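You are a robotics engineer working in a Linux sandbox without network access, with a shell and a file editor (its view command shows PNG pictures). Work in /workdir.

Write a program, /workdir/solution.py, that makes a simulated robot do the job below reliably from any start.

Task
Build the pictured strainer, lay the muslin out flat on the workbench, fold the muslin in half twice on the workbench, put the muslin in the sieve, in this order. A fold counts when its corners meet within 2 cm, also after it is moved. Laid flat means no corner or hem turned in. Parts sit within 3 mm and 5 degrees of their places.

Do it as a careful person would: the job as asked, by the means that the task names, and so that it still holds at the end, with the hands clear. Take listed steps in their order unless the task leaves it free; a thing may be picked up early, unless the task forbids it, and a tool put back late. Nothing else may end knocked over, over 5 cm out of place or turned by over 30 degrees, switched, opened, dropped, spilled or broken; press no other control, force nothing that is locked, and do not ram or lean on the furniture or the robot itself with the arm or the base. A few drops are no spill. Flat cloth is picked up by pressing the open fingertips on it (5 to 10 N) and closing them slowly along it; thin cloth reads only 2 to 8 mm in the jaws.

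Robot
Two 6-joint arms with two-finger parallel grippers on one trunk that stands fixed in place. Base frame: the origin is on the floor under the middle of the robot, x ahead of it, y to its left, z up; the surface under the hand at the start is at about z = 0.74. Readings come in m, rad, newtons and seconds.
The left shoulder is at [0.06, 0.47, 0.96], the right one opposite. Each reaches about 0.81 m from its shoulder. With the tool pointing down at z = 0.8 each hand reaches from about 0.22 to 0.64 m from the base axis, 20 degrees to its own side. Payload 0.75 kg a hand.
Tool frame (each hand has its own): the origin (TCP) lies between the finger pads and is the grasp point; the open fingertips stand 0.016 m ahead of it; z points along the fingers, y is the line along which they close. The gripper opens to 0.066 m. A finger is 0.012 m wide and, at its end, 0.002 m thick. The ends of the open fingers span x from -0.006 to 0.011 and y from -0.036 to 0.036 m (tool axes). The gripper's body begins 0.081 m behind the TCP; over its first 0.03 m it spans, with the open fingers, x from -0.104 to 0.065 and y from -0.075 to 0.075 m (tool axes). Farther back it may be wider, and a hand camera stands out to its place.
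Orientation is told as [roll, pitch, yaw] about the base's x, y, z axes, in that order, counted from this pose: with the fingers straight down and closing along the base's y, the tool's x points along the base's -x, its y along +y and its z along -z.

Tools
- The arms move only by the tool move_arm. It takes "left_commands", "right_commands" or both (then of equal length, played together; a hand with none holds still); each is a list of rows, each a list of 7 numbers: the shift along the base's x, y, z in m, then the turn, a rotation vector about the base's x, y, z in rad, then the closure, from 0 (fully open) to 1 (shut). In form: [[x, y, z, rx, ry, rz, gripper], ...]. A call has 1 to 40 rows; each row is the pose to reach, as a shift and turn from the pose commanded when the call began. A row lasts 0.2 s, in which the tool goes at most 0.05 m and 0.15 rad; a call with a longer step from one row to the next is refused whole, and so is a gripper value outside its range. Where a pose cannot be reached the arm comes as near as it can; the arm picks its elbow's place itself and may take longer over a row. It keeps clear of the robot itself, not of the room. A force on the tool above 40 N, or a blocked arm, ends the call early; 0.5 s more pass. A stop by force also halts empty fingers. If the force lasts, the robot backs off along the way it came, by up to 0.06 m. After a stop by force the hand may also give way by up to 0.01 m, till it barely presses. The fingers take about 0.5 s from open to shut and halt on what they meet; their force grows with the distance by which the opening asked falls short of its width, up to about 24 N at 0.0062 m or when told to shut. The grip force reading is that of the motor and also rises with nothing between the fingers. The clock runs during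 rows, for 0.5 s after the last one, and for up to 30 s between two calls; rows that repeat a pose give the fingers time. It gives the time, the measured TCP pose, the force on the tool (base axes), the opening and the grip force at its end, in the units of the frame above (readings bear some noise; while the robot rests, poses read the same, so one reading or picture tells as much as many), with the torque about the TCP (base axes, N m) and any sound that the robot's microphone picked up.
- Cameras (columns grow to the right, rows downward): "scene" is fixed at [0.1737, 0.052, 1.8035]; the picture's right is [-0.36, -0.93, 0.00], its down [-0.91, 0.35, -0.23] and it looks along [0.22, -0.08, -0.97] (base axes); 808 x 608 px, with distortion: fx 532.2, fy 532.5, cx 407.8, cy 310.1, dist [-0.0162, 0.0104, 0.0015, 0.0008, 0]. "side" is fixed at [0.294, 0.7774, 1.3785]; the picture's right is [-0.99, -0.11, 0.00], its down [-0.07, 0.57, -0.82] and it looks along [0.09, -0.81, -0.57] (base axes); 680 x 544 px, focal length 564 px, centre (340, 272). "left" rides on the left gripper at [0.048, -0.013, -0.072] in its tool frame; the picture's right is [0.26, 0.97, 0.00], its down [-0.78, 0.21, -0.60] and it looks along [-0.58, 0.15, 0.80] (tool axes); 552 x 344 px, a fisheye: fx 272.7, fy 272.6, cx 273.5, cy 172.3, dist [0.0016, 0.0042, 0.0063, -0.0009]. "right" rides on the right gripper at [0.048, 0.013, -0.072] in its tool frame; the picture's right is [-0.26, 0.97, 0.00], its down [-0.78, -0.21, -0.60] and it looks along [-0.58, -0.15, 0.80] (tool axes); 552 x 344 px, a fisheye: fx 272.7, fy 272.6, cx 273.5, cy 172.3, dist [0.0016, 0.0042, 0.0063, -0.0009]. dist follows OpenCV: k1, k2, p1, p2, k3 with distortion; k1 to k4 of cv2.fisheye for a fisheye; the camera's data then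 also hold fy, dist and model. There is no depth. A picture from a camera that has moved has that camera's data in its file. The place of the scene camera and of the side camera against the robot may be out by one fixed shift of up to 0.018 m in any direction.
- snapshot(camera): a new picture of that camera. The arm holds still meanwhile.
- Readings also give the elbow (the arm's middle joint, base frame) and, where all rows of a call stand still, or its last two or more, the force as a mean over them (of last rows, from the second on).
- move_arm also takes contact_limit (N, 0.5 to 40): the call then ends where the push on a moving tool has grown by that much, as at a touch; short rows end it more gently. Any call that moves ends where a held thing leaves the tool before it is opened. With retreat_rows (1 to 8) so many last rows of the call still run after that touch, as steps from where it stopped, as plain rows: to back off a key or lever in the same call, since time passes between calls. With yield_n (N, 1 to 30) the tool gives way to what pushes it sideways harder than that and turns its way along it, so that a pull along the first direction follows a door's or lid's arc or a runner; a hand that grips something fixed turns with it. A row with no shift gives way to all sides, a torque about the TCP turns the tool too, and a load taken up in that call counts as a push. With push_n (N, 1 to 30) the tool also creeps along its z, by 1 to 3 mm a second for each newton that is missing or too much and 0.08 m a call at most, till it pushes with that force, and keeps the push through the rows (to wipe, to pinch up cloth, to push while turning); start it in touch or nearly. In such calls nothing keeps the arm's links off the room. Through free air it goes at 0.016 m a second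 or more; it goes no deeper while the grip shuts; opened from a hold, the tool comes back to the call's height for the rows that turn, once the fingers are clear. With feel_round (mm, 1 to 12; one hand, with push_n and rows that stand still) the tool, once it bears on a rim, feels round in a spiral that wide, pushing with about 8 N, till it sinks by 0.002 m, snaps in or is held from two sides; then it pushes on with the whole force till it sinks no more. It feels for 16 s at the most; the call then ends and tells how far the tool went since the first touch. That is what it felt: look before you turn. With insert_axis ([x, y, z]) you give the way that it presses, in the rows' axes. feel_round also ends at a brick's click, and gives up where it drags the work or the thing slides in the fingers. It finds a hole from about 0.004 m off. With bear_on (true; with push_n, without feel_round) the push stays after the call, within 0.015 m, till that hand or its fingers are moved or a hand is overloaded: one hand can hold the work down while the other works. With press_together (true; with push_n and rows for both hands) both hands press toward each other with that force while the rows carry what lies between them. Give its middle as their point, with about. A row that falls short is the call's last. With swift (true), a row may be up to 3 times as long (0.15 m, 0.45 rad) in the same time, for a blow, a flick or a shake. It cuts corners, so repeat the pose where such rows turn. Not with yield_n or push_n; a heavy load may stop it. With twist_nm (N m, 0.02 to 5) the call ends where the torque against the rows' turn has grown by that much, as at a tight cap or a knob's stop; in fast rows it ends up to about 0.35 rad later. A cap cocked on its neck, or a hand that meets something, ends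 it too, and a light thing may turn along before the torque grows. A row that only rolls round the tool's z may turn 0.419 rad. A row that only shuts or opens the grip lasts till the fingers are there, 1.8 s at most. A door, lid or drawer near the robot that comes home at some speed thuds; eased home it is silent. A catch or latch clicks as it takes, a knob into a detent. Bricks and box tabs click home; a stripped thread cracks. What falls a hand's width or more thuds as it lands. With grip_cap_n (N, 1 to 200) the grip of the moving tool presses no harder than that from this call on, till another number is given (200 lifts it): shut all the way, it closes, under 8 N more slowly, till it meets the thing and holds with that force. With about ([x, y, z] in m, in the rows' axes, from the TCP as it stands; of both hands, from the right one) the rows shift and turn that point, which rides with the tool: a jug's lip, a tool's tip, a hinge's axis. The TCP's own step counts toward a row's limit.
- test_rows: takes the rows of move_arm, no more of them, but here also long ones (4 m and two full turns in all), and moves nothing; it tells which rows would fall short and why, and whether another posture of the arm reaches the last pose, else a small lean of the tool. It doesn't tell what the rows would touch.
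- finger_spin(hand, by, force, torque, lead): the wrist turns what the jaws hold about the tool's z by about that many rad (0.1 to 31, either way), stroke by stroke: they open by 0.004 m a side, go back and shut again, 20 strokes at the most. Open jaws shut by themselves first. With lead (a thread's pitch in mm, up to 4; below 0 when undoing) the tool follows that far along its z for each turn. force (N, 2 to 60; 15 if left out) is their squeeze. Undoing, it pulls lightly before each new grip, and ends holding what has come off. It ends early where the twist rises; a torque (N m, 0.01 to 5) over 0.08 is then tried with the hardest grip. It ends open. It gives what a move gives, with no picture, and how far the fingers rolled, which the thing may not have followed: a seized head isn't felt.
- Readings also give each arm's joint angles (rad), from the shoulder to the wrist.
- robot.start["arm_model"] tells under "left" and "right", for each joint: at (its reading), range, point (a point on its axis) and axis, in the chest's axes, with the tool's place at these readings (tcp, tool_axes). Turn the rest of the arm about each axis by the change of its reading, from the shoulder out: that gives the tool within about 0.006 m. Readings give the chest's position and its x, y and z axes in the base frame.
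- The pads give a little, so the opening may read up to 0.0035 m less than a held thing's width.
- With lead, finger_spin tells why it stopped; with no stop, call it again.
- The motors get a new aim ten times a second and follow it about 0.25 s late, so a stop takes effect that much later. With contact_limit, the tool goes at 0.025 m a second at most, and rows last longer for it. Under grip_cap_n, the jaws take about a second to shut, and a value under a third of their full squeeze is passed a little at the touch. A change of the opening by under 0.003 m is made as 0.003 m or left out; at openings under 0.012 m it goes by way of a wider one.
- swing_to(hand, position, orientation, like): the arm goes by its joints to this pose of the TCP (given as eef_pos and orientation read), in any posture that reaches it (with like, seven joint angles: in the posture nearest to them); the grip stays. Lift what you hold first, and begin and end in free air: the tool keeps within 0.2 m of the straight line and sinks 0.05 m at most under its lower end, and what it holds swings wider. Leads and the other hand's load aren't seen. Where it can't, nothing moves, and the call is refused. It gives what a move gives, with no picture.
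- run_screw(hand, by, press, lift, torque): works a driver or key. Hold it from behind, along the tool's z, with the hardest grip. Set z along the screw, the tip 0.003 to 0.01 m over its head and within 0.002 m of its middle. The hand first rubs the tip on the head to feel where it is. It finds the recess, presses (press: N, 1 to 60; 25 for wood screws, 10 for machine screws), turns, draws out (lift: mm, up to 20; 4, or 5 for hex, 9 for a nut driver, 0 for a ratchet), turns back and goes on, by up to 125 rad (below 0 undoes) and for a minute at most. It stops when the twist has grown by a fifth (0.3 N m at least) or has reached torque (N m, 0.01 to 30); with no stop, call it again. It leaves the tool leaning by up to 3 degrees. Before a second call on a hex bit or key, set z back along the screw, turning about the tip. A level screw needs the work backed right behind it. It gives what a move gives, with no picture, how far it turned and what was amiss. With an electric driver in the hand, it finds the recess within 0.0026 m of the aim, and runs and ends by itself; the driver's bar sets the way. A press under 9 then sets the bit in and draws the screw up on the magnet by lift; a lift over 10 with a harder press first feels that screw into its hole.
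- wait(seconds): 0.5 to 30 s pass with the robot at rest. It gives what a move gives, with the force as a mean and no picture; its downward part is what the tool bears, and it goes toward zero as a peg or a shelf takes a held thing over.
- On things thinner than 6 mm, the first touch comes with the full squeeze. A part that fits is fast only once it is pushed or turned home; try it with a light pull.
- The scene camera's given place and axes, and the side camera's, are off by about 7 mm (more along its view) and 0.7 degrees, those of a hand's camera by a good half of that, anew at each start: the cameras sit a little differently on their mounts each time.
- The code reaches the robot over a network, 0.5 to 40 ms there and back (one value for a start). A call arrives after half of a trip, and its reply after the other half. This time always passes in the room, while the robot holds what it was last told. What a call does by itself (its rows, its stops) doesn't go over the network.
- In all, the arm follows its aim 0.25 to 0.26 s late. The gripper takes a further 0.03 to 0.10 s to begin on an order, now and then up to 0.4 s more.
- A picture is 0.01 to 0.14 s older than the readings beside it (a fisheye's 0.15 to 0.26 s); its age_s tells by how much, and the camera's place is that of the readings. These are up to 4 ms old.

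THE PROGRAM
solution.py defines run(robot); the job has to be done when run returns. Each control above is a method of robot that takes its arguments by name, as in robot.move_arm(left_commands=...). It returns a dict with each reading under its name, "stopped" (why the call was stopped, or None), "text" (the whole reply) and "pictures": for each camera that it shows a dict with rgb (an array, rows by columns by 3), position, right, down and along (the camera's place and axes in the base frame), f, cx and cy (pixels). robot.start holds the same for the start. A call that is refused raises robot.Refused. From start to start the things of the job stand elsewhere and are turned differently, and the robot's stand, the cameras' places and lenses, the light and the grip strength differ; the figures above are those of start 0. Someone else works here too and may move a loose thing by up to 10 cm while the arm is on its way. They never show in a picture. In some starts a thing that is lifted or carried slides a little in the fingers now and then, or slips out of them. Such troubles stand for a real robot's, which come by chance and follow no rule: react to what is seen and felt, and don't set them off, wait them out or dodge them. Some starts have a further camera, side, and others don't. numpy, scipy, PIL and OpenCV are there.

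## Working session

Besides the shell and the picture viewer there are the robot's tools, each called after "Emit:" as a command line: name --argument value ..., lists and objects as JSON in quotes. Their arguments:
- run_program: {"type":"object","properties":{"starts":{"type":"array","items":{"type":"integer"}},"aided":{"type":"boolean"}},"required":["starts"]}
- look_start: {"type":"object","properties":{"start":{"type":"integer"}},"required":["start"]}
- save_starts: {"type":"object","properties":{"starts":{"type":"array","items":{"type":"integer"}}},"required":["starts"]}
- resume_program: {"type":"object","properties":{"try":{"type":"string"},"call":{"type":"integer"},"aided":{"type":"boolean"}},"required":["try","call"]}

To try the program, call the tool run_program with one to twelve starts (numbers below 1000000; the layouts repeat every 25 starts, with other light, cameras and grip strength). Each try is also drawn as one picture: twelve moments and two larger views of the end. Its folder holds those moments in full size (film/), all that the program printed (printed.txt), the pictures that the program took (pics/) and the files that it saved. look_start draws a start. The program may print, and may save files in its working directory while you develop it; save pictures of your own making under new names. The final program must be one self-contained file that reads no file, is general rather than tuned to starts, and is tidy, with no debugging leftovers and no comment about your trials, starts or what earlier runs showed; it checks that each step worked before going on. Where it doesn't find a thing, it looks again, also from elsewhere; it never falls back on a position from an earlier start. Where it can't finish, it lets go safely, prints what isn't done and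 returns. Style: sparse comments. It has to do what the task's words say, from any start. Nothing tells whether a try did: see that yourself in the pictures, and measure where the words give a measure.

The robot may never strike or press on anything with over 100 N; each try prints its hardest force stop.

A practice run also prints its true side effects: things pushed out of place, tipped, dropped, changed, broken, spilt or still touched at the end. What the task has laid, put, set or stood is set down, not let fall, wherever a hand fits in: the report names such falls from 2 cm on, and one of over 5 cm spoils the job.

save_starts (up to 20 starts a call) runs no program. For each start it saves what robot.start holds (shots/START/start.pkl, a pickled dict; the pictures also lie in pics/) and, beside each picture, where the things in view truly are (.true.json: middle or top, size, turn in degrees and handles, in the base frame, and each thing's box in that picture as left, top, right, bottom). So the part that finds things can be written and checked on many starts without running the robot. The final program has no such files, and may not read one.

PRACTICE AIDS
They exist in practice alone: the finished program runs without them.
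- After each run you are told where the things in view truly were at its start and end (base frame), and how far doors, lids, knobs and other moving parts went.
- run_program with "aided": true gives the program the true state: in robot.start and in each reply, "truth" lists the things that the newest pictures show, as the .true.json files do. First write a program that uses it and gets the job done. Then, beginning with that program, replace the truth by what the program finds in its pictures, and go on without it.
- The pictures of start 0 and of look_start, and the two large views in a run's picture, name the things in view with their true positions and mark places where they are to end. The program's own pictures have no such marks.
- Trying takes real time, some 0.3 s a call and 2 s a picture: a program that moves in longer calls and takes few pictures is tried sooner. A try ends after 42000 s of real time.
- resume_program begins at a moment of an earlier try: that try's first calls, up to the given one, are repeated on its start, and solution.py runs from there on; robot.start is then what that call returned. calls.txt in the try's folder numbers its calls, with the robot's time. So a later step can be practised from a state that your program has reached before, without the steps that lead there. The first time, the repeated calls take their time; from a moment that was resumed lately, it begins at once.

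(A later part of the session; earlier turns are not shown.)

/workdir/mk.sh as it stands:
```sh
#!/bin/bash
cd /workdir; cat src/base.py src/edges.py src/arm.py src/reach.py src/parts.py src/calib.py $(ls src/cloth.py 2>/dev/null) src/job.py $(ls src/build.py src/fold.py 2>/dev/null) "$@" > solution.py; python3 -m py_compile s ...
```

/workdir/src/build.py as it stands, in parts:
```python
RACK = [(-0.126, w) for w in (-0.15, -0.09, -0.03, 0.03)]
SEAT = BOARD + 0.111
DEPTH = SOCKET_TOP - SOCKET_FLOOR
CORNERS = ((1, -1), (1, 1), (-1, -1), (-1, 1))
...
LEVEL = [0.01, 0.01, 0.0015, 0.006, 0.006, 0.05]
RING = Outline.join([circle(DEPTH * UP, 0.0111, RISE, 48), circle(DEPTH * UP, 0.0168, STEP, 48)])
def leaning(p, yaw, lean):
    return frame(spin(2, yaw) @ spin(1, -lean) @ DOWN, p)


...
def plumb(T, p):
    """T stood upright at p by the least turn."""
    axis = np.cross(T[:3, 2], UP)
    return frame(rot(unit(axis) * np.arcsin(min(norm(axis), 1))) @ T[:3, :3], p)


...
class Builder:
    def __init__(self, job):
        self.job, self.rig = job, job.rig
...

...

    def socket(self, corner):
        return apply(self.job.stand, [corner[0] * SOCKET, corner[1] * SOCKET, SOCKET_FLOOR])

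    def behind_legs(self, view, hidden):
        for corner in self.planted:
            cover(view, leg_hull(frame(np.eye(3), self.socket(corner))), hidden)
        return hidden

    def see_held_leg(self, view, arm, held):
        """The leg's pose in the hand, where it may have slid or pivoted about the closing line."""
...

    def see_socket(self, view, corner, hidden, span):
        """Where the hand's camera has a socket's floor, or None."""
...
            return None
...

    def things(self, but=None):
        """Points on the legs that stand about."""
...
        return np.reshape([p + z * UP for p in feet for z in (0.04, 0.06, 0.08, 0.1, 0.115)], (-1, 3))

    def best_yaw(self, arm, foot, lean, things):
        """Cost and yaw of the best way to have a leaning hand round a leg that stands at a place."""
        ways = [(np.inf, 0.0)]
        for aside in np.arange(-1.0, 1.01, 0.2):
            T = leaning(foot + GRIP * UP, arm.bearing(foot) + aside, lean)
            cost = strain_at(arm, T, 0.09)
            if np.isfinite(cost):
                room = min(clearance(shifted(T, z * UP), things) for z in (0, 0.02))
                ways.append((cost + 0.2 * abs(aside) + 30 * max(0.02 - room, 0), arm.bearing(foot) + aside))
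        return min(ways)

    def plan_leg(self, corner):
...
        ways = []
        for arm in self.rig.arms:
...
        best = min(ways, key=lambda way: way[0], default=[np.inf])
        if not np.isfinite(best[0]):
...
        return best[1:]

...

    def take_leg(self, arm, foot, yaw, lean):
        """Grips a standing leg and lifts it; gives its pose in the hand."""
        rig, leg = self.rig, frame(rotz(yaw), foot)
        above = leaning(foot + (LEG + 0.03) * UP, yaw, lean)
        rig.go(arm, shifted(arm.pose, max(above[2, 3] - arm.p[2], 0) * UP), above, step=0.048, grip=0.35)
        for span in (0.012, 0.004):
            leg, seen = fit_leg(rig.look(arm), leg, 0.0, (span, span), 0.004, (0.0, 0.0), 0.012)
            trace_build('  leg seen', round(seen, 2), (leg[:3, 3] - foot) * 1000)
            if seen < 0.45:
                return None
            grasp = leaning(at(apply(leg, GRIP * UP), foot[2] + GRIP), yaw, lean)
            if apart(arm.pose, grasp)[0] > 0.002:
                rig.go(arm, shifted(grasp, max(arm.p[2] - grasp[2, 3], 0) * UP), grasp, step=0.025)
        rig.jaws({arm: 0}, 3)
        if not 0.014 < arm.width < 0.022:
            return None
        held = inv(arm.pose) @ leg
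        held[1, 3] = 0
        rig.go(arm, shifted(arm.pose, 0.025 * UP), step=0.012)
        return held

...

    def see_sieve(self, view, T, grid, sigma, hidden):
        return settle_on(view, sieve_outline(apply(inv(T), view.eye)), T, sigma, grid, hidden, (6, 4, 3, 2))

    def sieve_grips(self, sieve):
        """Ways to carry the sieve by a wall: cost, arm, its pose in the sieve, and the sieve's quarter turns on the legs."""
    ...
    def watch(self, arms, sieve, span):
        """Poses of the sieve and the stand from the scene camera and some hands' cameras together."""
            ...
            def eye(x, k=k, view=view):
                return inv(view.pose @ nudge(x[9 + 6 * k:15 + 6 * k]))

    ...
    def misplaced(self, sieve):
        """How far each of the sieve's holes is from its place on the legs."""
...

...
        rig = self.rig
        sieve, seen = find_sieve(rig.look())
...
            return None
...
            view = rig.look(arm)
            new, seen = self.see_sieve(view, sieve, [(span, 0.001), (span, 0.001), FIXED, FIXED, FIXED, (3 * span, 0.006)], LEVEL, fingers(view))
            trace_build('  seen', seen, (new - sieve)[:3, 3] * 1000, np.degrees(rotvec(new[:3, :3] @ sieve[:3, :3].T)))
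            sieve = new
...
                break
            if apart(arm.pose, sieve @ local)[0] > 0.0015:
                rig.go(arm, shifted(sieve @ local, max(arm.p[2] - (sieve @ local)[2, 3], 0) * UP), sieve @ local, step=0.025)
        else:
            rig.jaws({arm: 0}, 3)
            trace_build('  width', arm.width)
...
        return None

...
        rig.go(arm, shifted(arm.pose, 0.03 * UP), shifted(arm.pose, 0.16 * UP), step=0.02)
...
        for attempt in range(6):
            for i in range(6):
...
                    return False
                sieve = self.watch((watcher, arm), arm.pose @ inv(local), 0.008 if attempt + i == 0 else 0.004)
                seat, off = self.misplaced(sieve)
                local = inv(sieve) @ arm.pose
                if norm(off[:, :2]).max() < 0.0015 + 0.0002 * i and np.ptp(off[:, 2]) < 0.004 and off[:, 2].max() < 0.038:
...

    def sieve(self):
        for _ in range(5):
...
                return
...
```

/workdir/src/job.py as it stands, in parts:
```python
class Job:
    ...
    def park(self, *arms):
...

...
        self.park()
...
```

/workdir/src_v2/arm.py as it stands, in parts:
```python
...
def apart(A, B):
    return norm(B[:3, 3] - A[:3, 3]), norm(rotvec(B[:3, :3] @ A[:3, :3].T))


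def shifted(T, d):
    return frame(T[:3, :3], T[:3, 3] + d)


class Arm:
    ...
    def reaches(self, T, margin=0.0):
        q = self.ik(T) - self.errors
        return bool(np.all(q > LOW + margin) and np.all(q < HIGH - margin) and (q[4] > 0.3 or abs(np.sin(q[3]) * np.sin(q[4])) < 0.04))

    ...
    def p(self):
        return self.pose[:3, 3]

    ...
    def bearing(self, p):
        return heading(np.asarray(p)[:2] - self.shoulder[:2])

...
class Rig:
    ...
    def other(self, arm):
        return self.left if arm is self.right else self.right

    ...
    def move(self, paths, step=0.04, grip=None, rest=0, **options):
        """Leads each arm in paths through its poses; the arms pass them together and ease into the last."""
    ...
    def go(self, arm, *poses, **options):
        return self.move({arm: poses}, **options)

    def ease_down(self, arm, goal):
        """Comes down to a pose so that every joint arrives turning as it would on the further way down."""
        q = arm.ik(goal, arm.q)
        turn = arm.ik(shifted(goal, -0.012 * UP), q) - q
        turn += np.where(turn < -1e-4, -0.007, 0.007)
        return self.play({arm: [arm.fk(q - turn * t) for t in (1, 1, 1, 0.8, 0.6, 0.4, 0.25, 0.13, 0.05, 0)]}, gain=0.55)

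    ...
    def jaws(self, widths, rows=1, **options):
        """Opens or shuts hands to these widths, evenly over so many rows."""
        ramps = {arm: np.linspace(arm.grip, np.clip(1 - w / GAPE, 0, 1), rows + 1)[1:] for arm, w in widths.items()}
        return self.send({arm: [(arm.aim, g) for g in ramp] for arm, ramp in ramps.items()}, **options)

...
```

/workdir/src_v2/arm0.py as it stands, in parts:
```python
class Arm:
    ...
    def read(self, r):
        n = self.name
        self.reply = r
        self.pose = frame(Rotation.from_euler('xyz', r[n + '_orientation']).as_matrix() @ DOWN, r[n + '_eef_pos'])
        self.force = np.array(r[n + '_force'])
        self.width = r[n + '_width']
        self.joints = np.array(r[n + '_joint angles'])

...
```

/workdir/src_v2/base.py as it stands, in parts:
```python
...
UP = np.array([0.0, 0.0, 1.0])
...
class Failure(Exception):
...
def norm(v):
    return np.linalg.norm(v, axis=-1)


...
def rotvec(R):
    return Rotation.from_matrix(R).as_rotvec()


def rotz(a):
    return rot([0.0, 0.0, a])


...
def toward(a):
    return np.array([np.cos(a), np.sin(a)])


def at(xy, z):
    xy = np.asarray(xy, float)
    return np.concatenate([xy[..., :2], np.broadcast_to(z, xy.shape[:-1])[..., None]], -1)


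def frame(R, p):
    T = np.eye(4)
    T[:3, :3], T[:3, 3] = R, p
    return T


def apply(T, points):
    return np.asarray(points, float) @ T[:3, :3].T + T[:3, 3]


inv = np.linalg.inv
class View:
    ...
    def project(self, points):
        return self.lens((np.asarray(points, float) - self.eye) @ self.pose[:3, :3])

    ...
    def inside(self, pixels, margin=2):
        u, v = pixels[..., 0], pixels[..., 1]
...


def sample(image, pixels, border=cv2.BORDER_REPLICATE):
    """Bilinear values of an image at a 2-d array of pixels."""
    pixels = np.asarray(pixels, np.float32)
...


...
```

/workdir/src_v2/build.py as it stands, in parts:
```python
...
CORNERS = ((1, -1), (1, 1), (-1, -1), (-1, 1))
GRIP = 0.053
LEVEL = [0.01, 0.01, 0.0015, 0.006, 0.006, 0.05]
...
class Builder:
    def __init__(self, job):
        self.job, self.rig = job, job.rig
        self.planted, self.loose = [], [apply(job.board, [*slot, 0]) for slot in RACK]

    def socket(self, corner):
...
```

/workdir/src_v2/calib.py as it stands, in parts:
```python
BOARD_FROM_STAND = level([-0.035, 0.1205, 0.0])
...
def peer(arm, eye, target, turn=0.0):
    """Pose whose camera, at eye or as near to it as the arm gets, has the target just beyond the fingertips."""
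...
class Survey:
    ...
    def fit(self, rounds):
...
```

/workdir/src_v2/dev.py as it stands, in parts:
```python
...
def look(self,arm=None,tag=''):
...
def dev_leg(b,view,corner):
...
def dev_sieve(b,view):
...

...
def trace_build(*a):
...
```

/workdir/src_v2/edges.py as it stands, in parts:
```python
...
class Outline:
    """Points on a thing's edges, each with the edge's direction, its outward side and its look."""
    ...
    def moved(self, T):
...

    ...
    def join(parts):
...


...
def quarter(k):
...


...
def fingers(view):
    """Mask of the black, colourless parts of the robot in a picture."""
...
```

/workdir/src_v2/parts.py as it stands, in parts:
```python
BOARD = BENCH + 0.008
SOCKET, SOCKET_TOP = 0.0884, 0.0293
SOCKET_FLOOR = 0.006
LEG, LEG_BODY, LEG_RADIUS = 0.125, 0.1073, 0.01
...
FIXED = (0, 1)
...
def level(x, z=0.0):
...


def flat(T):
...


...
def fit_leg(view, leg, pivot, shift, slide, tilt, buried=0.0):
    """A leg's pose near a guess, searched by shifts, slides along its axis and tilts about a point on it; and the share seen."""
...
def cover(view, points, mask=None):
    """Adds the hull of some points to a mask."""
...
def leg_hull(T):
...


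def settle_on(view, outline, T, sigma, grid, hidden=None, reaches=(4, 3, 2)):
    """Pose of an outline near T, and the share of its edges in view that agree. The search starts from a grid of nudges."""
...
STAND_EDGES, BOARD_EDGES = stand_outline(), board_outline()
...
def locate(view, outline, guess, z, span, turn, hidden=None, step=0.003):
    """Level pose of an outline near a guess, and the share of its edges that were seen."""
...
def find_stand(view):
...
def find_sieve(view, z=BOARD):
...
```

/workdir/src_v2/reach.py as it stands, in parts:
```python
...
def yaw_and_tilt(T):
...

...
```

View /workdir/v/a.png

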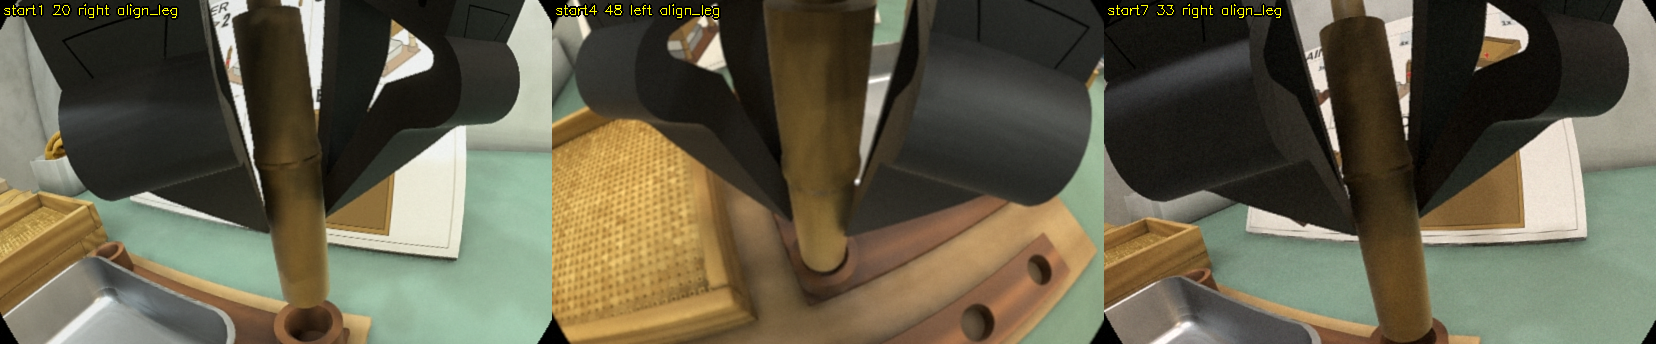

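```bash
cd /workdir; cp -r src src_v2; python3 - <<'P'
s=open('src/build.py').read()
s=s.replace("GRIP = 0.053","GRIP = 0.049")
s=s.replace("""        self.planted, self.loose = [], [apply(job.board, [*slot, 0]) for slot in RACK]
""","""        self.planted, self.racked = [], list(RACK)

    def slot(self, place):
        return apply(self.job.board, [*place, 0])
""")
a=s.index("    def see_socket(");b=s.index("    def best_yaw(")
s=s[:a]+'''    def see_socket(self, view, corner, hidden, span):
        """Where the hand's camera has a socket's floor, or None."""
        middle = [corner[0] * SOCKET, corner[1] * SOCKET, SOCKET_FLOOR]
        pivot = frame(np.eye(3), middle)
        grid = [(span, 0.0015), (span, 0.0015), FIXED, FIXED, FIXED, (4 * span, 0.012)]
        both = Outline.join([STAND_EDGES.moved(inv(pivot)), RING])
        rough, share = settle_on(view, both, self.job.stand @ pivot, [0.01, 0.01, 0.0005, 0.003, 0.003, 0.05], grid, self.behind_legs(view, hidden))
        floor, seen = settle_on(view, RING, rough, [0.002] * 2 + [1e-5] * 4, [(0.0015, 0.0005)] * 2 + [FIXED] * 4, hidden, (3, 2))
        trace_build('  socket', view.number, round(share, 2), round(seen, 2), (rough[:3, 3] - self.socket(corner)) * 1000, (floor - rough)[:2, 3] * 1000)
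        if share + seen < 0.8:
            return None
        self.job.stand = level(flat(rough @ inv(pivot)), BOARD)
        return (floor if seen > 0.4 else rough)[:3, 3]

    def things(self, but=None):
        """Points on the legs that stand about."""
        feet = [self.socket(c) for c in self.planted] + [self.slot(p) for p in self.racked if p != but]
        return np.reshape([p + z * UP for p in feet for z in (0.04, 0.06, 0.08, 0.1, 0.115)], (-1, 3))

'''+s[b:]
a=s.index("    def plan_leg(");b=s.index("    def see_sieve(")
s=s[:a]+'''    def plan_leg(self, corner):
        """Arm, place in the rack, lean and yaw for taking a leg to a socket."""
        ways = []
        for arm in self.rig.arms:
            for lean in np.arange(0.1, 0.8, 0.06):
                cost = self.best_yaw(arm, self.socket(corner), lean, self.things())[0] + 0.5 * lean + 2 * max(lean - 0.45, 0)
                for place in self.racked * bool(np.isfinite(cost)):
                    more, yaw = self.best_yaw(arm, self.slot(place), lean, self.things(place))
                    ways.append((cost + 0.5 * more, arm, place, lean, yaw))
        best = min(ways, key=lambda way: way[0], default=[np.inf])
        if not np.isfinite(best[0]):
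            raise Failure('no leg is in reach for one of the sockets')
        trace_build('corner', corner, best[1].name, round(best[3], 2), self.rig.clock, best[0])
        return best[1:]

    def clear_off(self, arm, width=0.046):
        self.rig.jaws({arm: width})
        self.rig.go(arm, shifted(arm.pose, max(BOARD + LEG + 0.03 - arm.p[2], 0.01) * UP))

    def take_leg(self, arm, foot, yaw, lean):
        """Grips a standing leg and lifts it; gives its pose in the hand."""
        rig, leg = self.rig, frame(rotz(yaw), foot)
        above = leaning(foot + (LEG + 0.03) * UP, yaw, lean)
        rig.go(arm, shifted(arm.pose, max(above[2, 3] - arm.p[2], 0) * UP), above, step=0.048, grip=0.35)
        for span in (0.012, 0.004):
            leg, seen = fit_leg(rig.look(arm), leg, 0.0, (span, span), 0.004, (0.0, 0.0), 0.012)
            trace_build('  leg seen', round(seen, 2), (leg[:3, 3] - foot) * 1000)
            if seen < 0.45:
                return None
            grasp = leaning(at(apply(leg, GRIP * UP), foot[2] + GRIP), yaw, lean)
            if apart(arm.pose, grasp)[0] > 0.002:
                rig.go(arm, shifted(grasp, max(arm.p[2] - grasp[2, 3], 0) * UP), grasp, step=0.025)
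        rig.jaws({arm: 0}, 3)
        if not 0.014 < arm.width < 0.022:
            return None
        held = inv(arm.pose) @ leg
        held[1, 3] = 0
        rig.go(arm, shifted(arm.pose, 0.025 * UP), step=0.012)
        return held

    def survey_socket(self, arm, held, corner, lean):
        """Holds the leg over or beside its socket, where the hand's camera sees the ring; gives the socket's floor."""
        rig, floor = self.rig, self.socket(corner)
        cost, yaw = self.best_yaw(arm, floor, lean, self.things())
        if not np.isfinite(cost):
            return None
        view = rig.look(arm)
        hidden = cover(view, leg_hull(arm.pose @ held), fingers(view))
        over = plumb(level([0, 0, yaw - yaw_and_tilt(arm.pose)[0]]) @ arm.pose @ held, floor + 0.052 * UP) @ inv(held)

        def merit(T):
            pixels = view.project(apply(arm.pose @ inv(T), RING.points + floor))
            return np.mean(view.inside(pixels, 8) & (sample(hidden, pixels[None])[0] == 0)) - 4 * apart(T, over)[0]

        spots = [shifted(over, rotz(yaw) @ [a, b, 0]) for a in np.arange(-0.03, 0.021, 0.01) for b in np.arange(-0.03, 0.031, 0.01)]
        spot = max((T for T in spots if arm.reaches(T, 0.02)), key=merit, default=over)
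        rig.go(arm, shifted(arm.pose, max(BOARD + 0.065 - (arm.pose @ held)[2, 3], 0) * UP), shifted(spot, max(arm.p[2] - spot[2, 3], 0.008) * UP), spot)
        view = rig.look(arm)
        return self.see_socket(view, corner, cover(view, leg_hull(arm.pose @ held), fingers(view)), 0.012)

    def align_leg(self, arm, held, floor, corner):
        """Brings the held leg plumb over a socket; gives its pose in the hand and the pose it is to have."""
        leg = plumb(arm.pose @ held, floor)
        self.rig.go(arm, *(shifted(leg, z * UP) @ inv(held) for z in (0.052, DEPTH + 0.016)), step=0.02)
        for k in range(7):
            view = self.rig.look(arm)
            held, seen = self.see_held_leg(view, arm, held)
            if arm.width < 0.014 or seen < 0.4:
                return None
            now = arm.pose @ held
            leg, off = plumb(now, floor), now[:3, 3] - floor
            trace_build('  hover', view.number, round(seen, 2), 'off', off * 1000, 'held', held[:3, 3] * 1000, 'tilt', np.degrees(now[:2, 2]), dev_leg(self, view, corner))
            if k == 6 or (norm(off[:2]) < 0.0006 + 0.0001 * k and DEPTH + 0.002 < off[2] < DEPTH + 0.013 and norm(now[:2, 2]) < 0.02):
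                return held, leg
            self.rig.ease_down(arm, shifted(leg, (DEPTH + 0.007) * UP) @ inv(held))

    def plant_leg(self, arm, held, corner, lean):
        rig = self.rig
        for aside in (0.0, 0.0, 0.001, -0.001, 0.0, 0.002, -0.002, 0.0):
            floor = self.survey_socket(arm, held, corner, lean)
            if floor is None and arm.width > 0.014:
                self.job.relocate()
            aligned = floor is not None and self.align_leg(arm, held, floor, corner)
            if arm.width < 0.014:
                return False
            if not aligned:
                continue
            held, leg = aligned
            leg = shifted(leg, aside * at(toward(arm.bearing(arm.p)), 0.0))
            rig.go(arm, shifted(leg, (DEPTH - 0.011) * UP) @ inv(held), step=0.004, gain=0)
            off = (arm.pose @ held)[:3, 3] - leg[:3, 3]
            trace_build('  probe', off * 1000)
            if off[2] < DEPTH - 0.007:
                break
            rig.go(arm, shifted(leg, (DEPTH + 0.016) * UP) @ inv(held), step=0.01)
        else:
            raise Failure('a leg does not go into its socket')
        rig.go(arm, shifted(leg, -0.001 * UP) @ inv(held), step=0.005, gain=0)
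        trace_build('  down', ((arm.pose @ held)[:3, 3] - leg[:3, 3]) * 1000)
        rig.jaws({arm: 0.026}, 2)
        self.clear_off(arm)
        view = rig.look(arm)
        T, seen = fit_leg(view, leg, 0.0, (0.004, 0.004), 0.025, (0.06, 0.06), DEPTH)
        trace_build('  planted', round(seen, 2), (T[:3, 3] - leg[:3, 3]) * 1000, np.degrees(T[:2, 2]), dev_leg(self, view, corner))
        return seen > 0.35

    def legs(self):
        missed = []
        while len(self.planted) < 4:
            corner = CORNERS[len(self.planted)]
            arm, place, lean, yaw = self.plan_leg(corner)
            self.job.park(self.rig.other(arm))
            held = self.take_leg(arm, self.slot(place), yaw, lean)
            if held is not None or missed.count(place) > 1:
                self.racked.remove(place)
            if held is not None and self.plant_leg(arm, held, corner, lean):
                self.planted.append(corner)
            else:
                missed.append(place)
                self.clear_off(arm)
                self.job.relocate()

'''+s[b:]
a=s.index("    def sieve(self):")
s=s[:a]+'''    def take_sieve(self):
        """Grips the sieve by a wall; gives the arm, its pose in the sieve, and the sieve's quarter turns on the legs."""
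        rig = self.rig
        sieve, seen = find_sieve(rig.look())
        cost, arm, local, turns = min(self.sieve_grips(sieve), key=lambda way: way[0], default=[np.inf] * 4)
        if not np.isfinite(cost):
            return None
        trace_build('sieve', seen, arm.name, cost, local[:3, 3], turns, rig.clock)
        rig.go(arm, shifted(sieve @ local, 0.17 * UP), shifted(sieve @ local, 0.1 * UP), step=0.048, grip=0.45)
        for span, least in ((0.012, 0.5), (0.002, 0.38)):
            view = rig.look(arm)
            new, seen = self.see_sieve(view, sieve, [(span, 0.001), (span, 0.001), FIXED, FIXED, FIXED, (3 * span, 0.006)], LEVEL, fingers(view))
            trace_build('  seen', seen, (new - sieve)[:3, 3] * 1000, np.degrees(rotvec(new[:3, :3] @ sieve[:3, :3].T)))
            sieve = new
            if seen < least:
                break
            if apart(arm.pose, sieve @ local)[0] > 0.0015:
                rig.go(arm, shifted(sieve @ local, max(arm.p[2] - (sieve @ local)[2, 3], 0) * UP), sieve @ local, step=0.025)
        else:
            rig.jaws({arm: 0}, 3)
            trace_build('  width', arm.width)
            if 0.004 < arm.width < 0.013:
                return arm, inv(sieve) @ arm.pose, turns
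        self.clear_off(arm, 0.036)
        return None

    def mount_sieve(self, arm, local, turns):
        """Lowers the held sieve on the legs while the other hand's camera watches; tells whether it sits."""
        rig, stand, watcher = self.rig, self.job.stand, self.rig.other(arm)
        rig.go(arm, shifted(arm.pose, 0.03 * UP), shifted(arm.pose, 0.16 * UP), step=0.02)
        post = peer(watcher, apply(stand, [-0.26, 0.2 * watcher.side, 0.26]), apply(stand, [0, 0, 0.07]))
        rig.move({arm: [shifted(stand, (SEAT - BOARD + 0.048) * UP) @ quarter(turns) @ local], watcher: [post]})
        for attempt in range(6):
            for i in range(6):
                if arm.width < 0.004:
                    self.clear_off(arm)
                    return False
                sieve = self.watch((watcher, arm), arm.pose @ inv(local), 0.008 if attempt + i == 0 else 0.004)
                seat, off = self.misplaced(sieve)
                local = inv(sieve) @ arm.pose
                if norm(off[:, :2]).max() < 0.0015 + 0.0002 * i and np.ptp(off[:, 2]) < 0.004 and off[:, 2].max() < 0.038:
                    break
                rig.ease_down(arm, shifted(seat, 0.031 * UP) @ local)
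            rig.go(arm, shifted(seat, 0.006 * UP) @ local, step=0.005, gain=0)
            sieve = self.watch((watcher, arm), arm.pose @ inv(local), 0.008)
            seat, off = self.misplaced(sieve)
            if off[:, 2].max() < 0.014:
                break
            rig.go(arm, shifted(seat, 0.04 * UP) @ local, step=0.01)
        else:
            raise Failure('the sieve does not go on the legs')
        rig.go(arm, shifted(seat, -0.001 * UP) @ inv(sieve) @ arm.pose, step=0.005, gain=0)
        rig.jaws({arm: 0.036}, 2)
        rig.go(arm, shifted(arm.pose, 0.08 * UP))
        return norm(self.misplaced(self.watch((watcher, arm), seat, 0.006))[1]).max() < 0.005

    def sieve(self):
        for _ in range(5):
            self.job.relocate()
            hold = self.take_sieve()
            if hold and self.mount_sieve(*hold):
                self.job.park()
                trace_build('  end', dev_sieve(self, self.rig.look()), [dev_leg(self, None, c)[1:] for c in CORNERS])
                return
        raise Failure('the sieve is not on the legs')
'''
open('src/build.py','w').write(s)
s=open('src/job.py').read()
s+='''
    def relocate(self):
        """Parks the hands and follows the stand and the board if they have been moved."""
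        self.park()
        view = self.rig.look()
        near = locate(view, STAND_EDGES, flat(self.stand), BOARD, 0.009, 0.06)
        stand, seen = near if near[1] > 0.55 else max(near, find_stand(view), key=lambda fit: fit[1])
        if seen > 0.4 and norm(apply(stand, STAND_EDGES.points) - apply(self.stand, STAND_EDGES.points)).max() > 0.003:
            self.stand = stand
        board, sure = locate(view, BOARD_EDGES, flat(self.board), BOARD, 0.009, 0.06)
        if sure < 0.5:
            board, sure = locate(view, BOARD_EDGES, flat(self.stand @ BOARD_FROM_STAND), BOARD, 0.03, 0.15)
        trace_build('relocate', seen, sure, (stand - self.stand)[:2, 3] * 1000, (board - self.board)[:2, 3] * 1000)
        if sure > 0.5 and apart(board, self.board)[0] > 0.003:
            self.board = board
'''
open('src/job.py','w').write(s)
P
grep -h -E "seen|planted" runs/025_start*/build.txt | awk '{print $1,$2,substr($3,1,4)}' | sed -E 's/(0\.[0-9]{2})[0-9]+/\1/' | awk '$1=="planted"{p=p" "$2} $1=="seen"{s=s" "$2} $1=="leg"{l=l" "$3} END{print p;print s;print l}'; grep -h -B1 "  end" runs/025_start*/build.txt | grep watch | cut -c1-140; cat devlib.py | head -30
```

```text
 0.86 0.85 0.92 0.88 0.93 0.85 0.91 0.87 0.95 0.87 0.93 0.9 0.88 0.95 0.92 0.87 0.9 0.84 0.96
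 0.80 0.49 0.88 0.64 0.72 0.42 0.87 0.38
 0.93 0.92 0.95 0.81 0.94 0.98 0.85 0.92 0.69 0.81 0.95 0.93 0.94 0.86 0.9 0.75 0.87 0.97 0.98 0.79 0.88 0.83 0.93 0.83 0.94 0.93 0.93 0.98 0.96 0.85 0.93 0.82 0.94 0.87 0.91 0.85 0.88 0.95 0.87 0.83 0.93 0.84 0.85 0.94 0.92 0.9
  watch 64 [172, 48, 100, 0, 262, 16] off [0.5353 0.5562 0.6638] [ 0.0352 -0.1787 -0.0421] ('TRUE', array([ -0.,  -1., 135.]), 0, 0.0, [0.85
  watch 73 [223, 50, 65, 0, 315, 29] off [ 3.356   2.35   -1.0583] [ 0.2751 -0.2402 -0.5442] ('TRUE', array([ -0.,  -1., 135.]), 0, 0.0, [0.
  watch 63 [260, 46, 87, 0, 179, 24] off [ 0.3602 -0.6411  1.3561] [-0.0005 -0.2399 -0.2626] ('TRUE', array([ -1.,   0., 135.]), 0, 0.0, [0.
  watch 79 [137, 47, 13, 0, 180, 35] off [ 9.977  -6.0474 -1.1292] [-1.8021  0.0332 -0.47  ] ('TRUE', array([ 27.7, 254.8,  24. ]), 0, 0.0, 
import sys,pickle,glob,json,cv2,numpy as np
from show import *
np.set_printoptions(linewidth=200,suppress=True,precision=4)
for _f in ('edges','arm','reach','parts','calib','cloth','job'): exec(open(f'/workdir/src/{_f}.py').read())
def truth0(s):
    return json.load(open(f'/workdir/shots/{s%25}/pics/000_scene.true.json'))['things']
def named(T): return {t['name']:t for t in T[::-1]}
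def overlay(v,items,scale=2,box=None):
    im=cv2.resize(v.rgb[...,::-1],None,fx=scale,fy=scale,interpolation=cv2.INTER_CUBIC)
    for px,col in items:
        for p in px:
            if np.all(np.abs(p)<3000): cv2.circle(im,(int((p[0]+.5)*scale*8-4),int((p[1]+.5)*scale*8-4)),8,col,-1,cv2.LINE_AA,3)
    if box is not None:
        x0,y0,x1,y1=[int(b*scale) for b in box];im=im[max(y0,0):y1,max(x0,0):x1]
    return im
def vw(run,k):
    cam,tag,pic,T=load(f'/workdir/runs/{run}/snap{k:03d}.pkl');v=View(pic);v.pose=pic.get('pose',v.pose);v.truth=T;v.state=pic.get('state');v.cam=cam;v.tag=tag
    return v
def gauge(st,T=None):
    s=named(T or []).get('drip stand',st['known']['drip stand']) if T is not None else st['known']['drip stand']
    return st['stand']@inv(level([*s['centre'][:2],np.radians(s['yaw']+90)],BOARD))
```

```bash
cd /workdir && ls && wc -l src/*.py && cat mk.sh
```

```text
__pycache__
big.pkl
bl.sh
cl.sh
crops.py
devlib.py
fake.py
hands.py
heaps.pkl
lg.sh
mk.sh
mock.py
mock2.py
pics
raw.py
runs
sheet.py
shots
show.py
solution.py
src
src_v1
src_v2
start0
states
t1.py
t10.py
t11.py
t12.py
t13.py
t14.py
t15.py
t16.py
t17.py
t18.py
t2.py
t20.py
t21.py
t22.py
t23.py
t24.py
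t25.py
t26.py
t27.py
t28.py
t29.py
t3.py
t4.py
t5.py
t6.py
t7.py
t8.py
t9.py
v
   299 src/arm.py
    62 src/arm0.py
   159 src/base.py
   331 src/build.py
   124 src/calib.py
    72 src/cloth.py
   106 src/dev.py
   177 src/edges.py
    34 src/exp1.py
    33 src/exp10.py
    16 src/exp11.py
    67 src/exp12.py
    31 src/exp13.py
    25 src/exp14.py
    68 src/exp15.py
    85 src/exp16.py
    24 src/exp2.py
    18 src/exp3.py
    16 src/exp4.py
    13 src/exp5.py
    20 src/exp6.py
     9 src/exp7.py
    67 src/exp8.py
    37 src/exp9.py
   314 src/fold.py
   192 src/fold_old.py
    54 src/job.py
   172 src/parts.py
   155 src/reach.py
  2780 total
#!/bin/bash
cd /workdir; cat src/base.py src/edges.py src/arm.py src/reach.py src/parts.py src/calib.py $(ls src/cloth.py 2>/dev/null) src/job.py $(ls src/build.py src/fold.py 2>/dev/null) "$@" > solution.py; python3 -m py_compile solution.py
```

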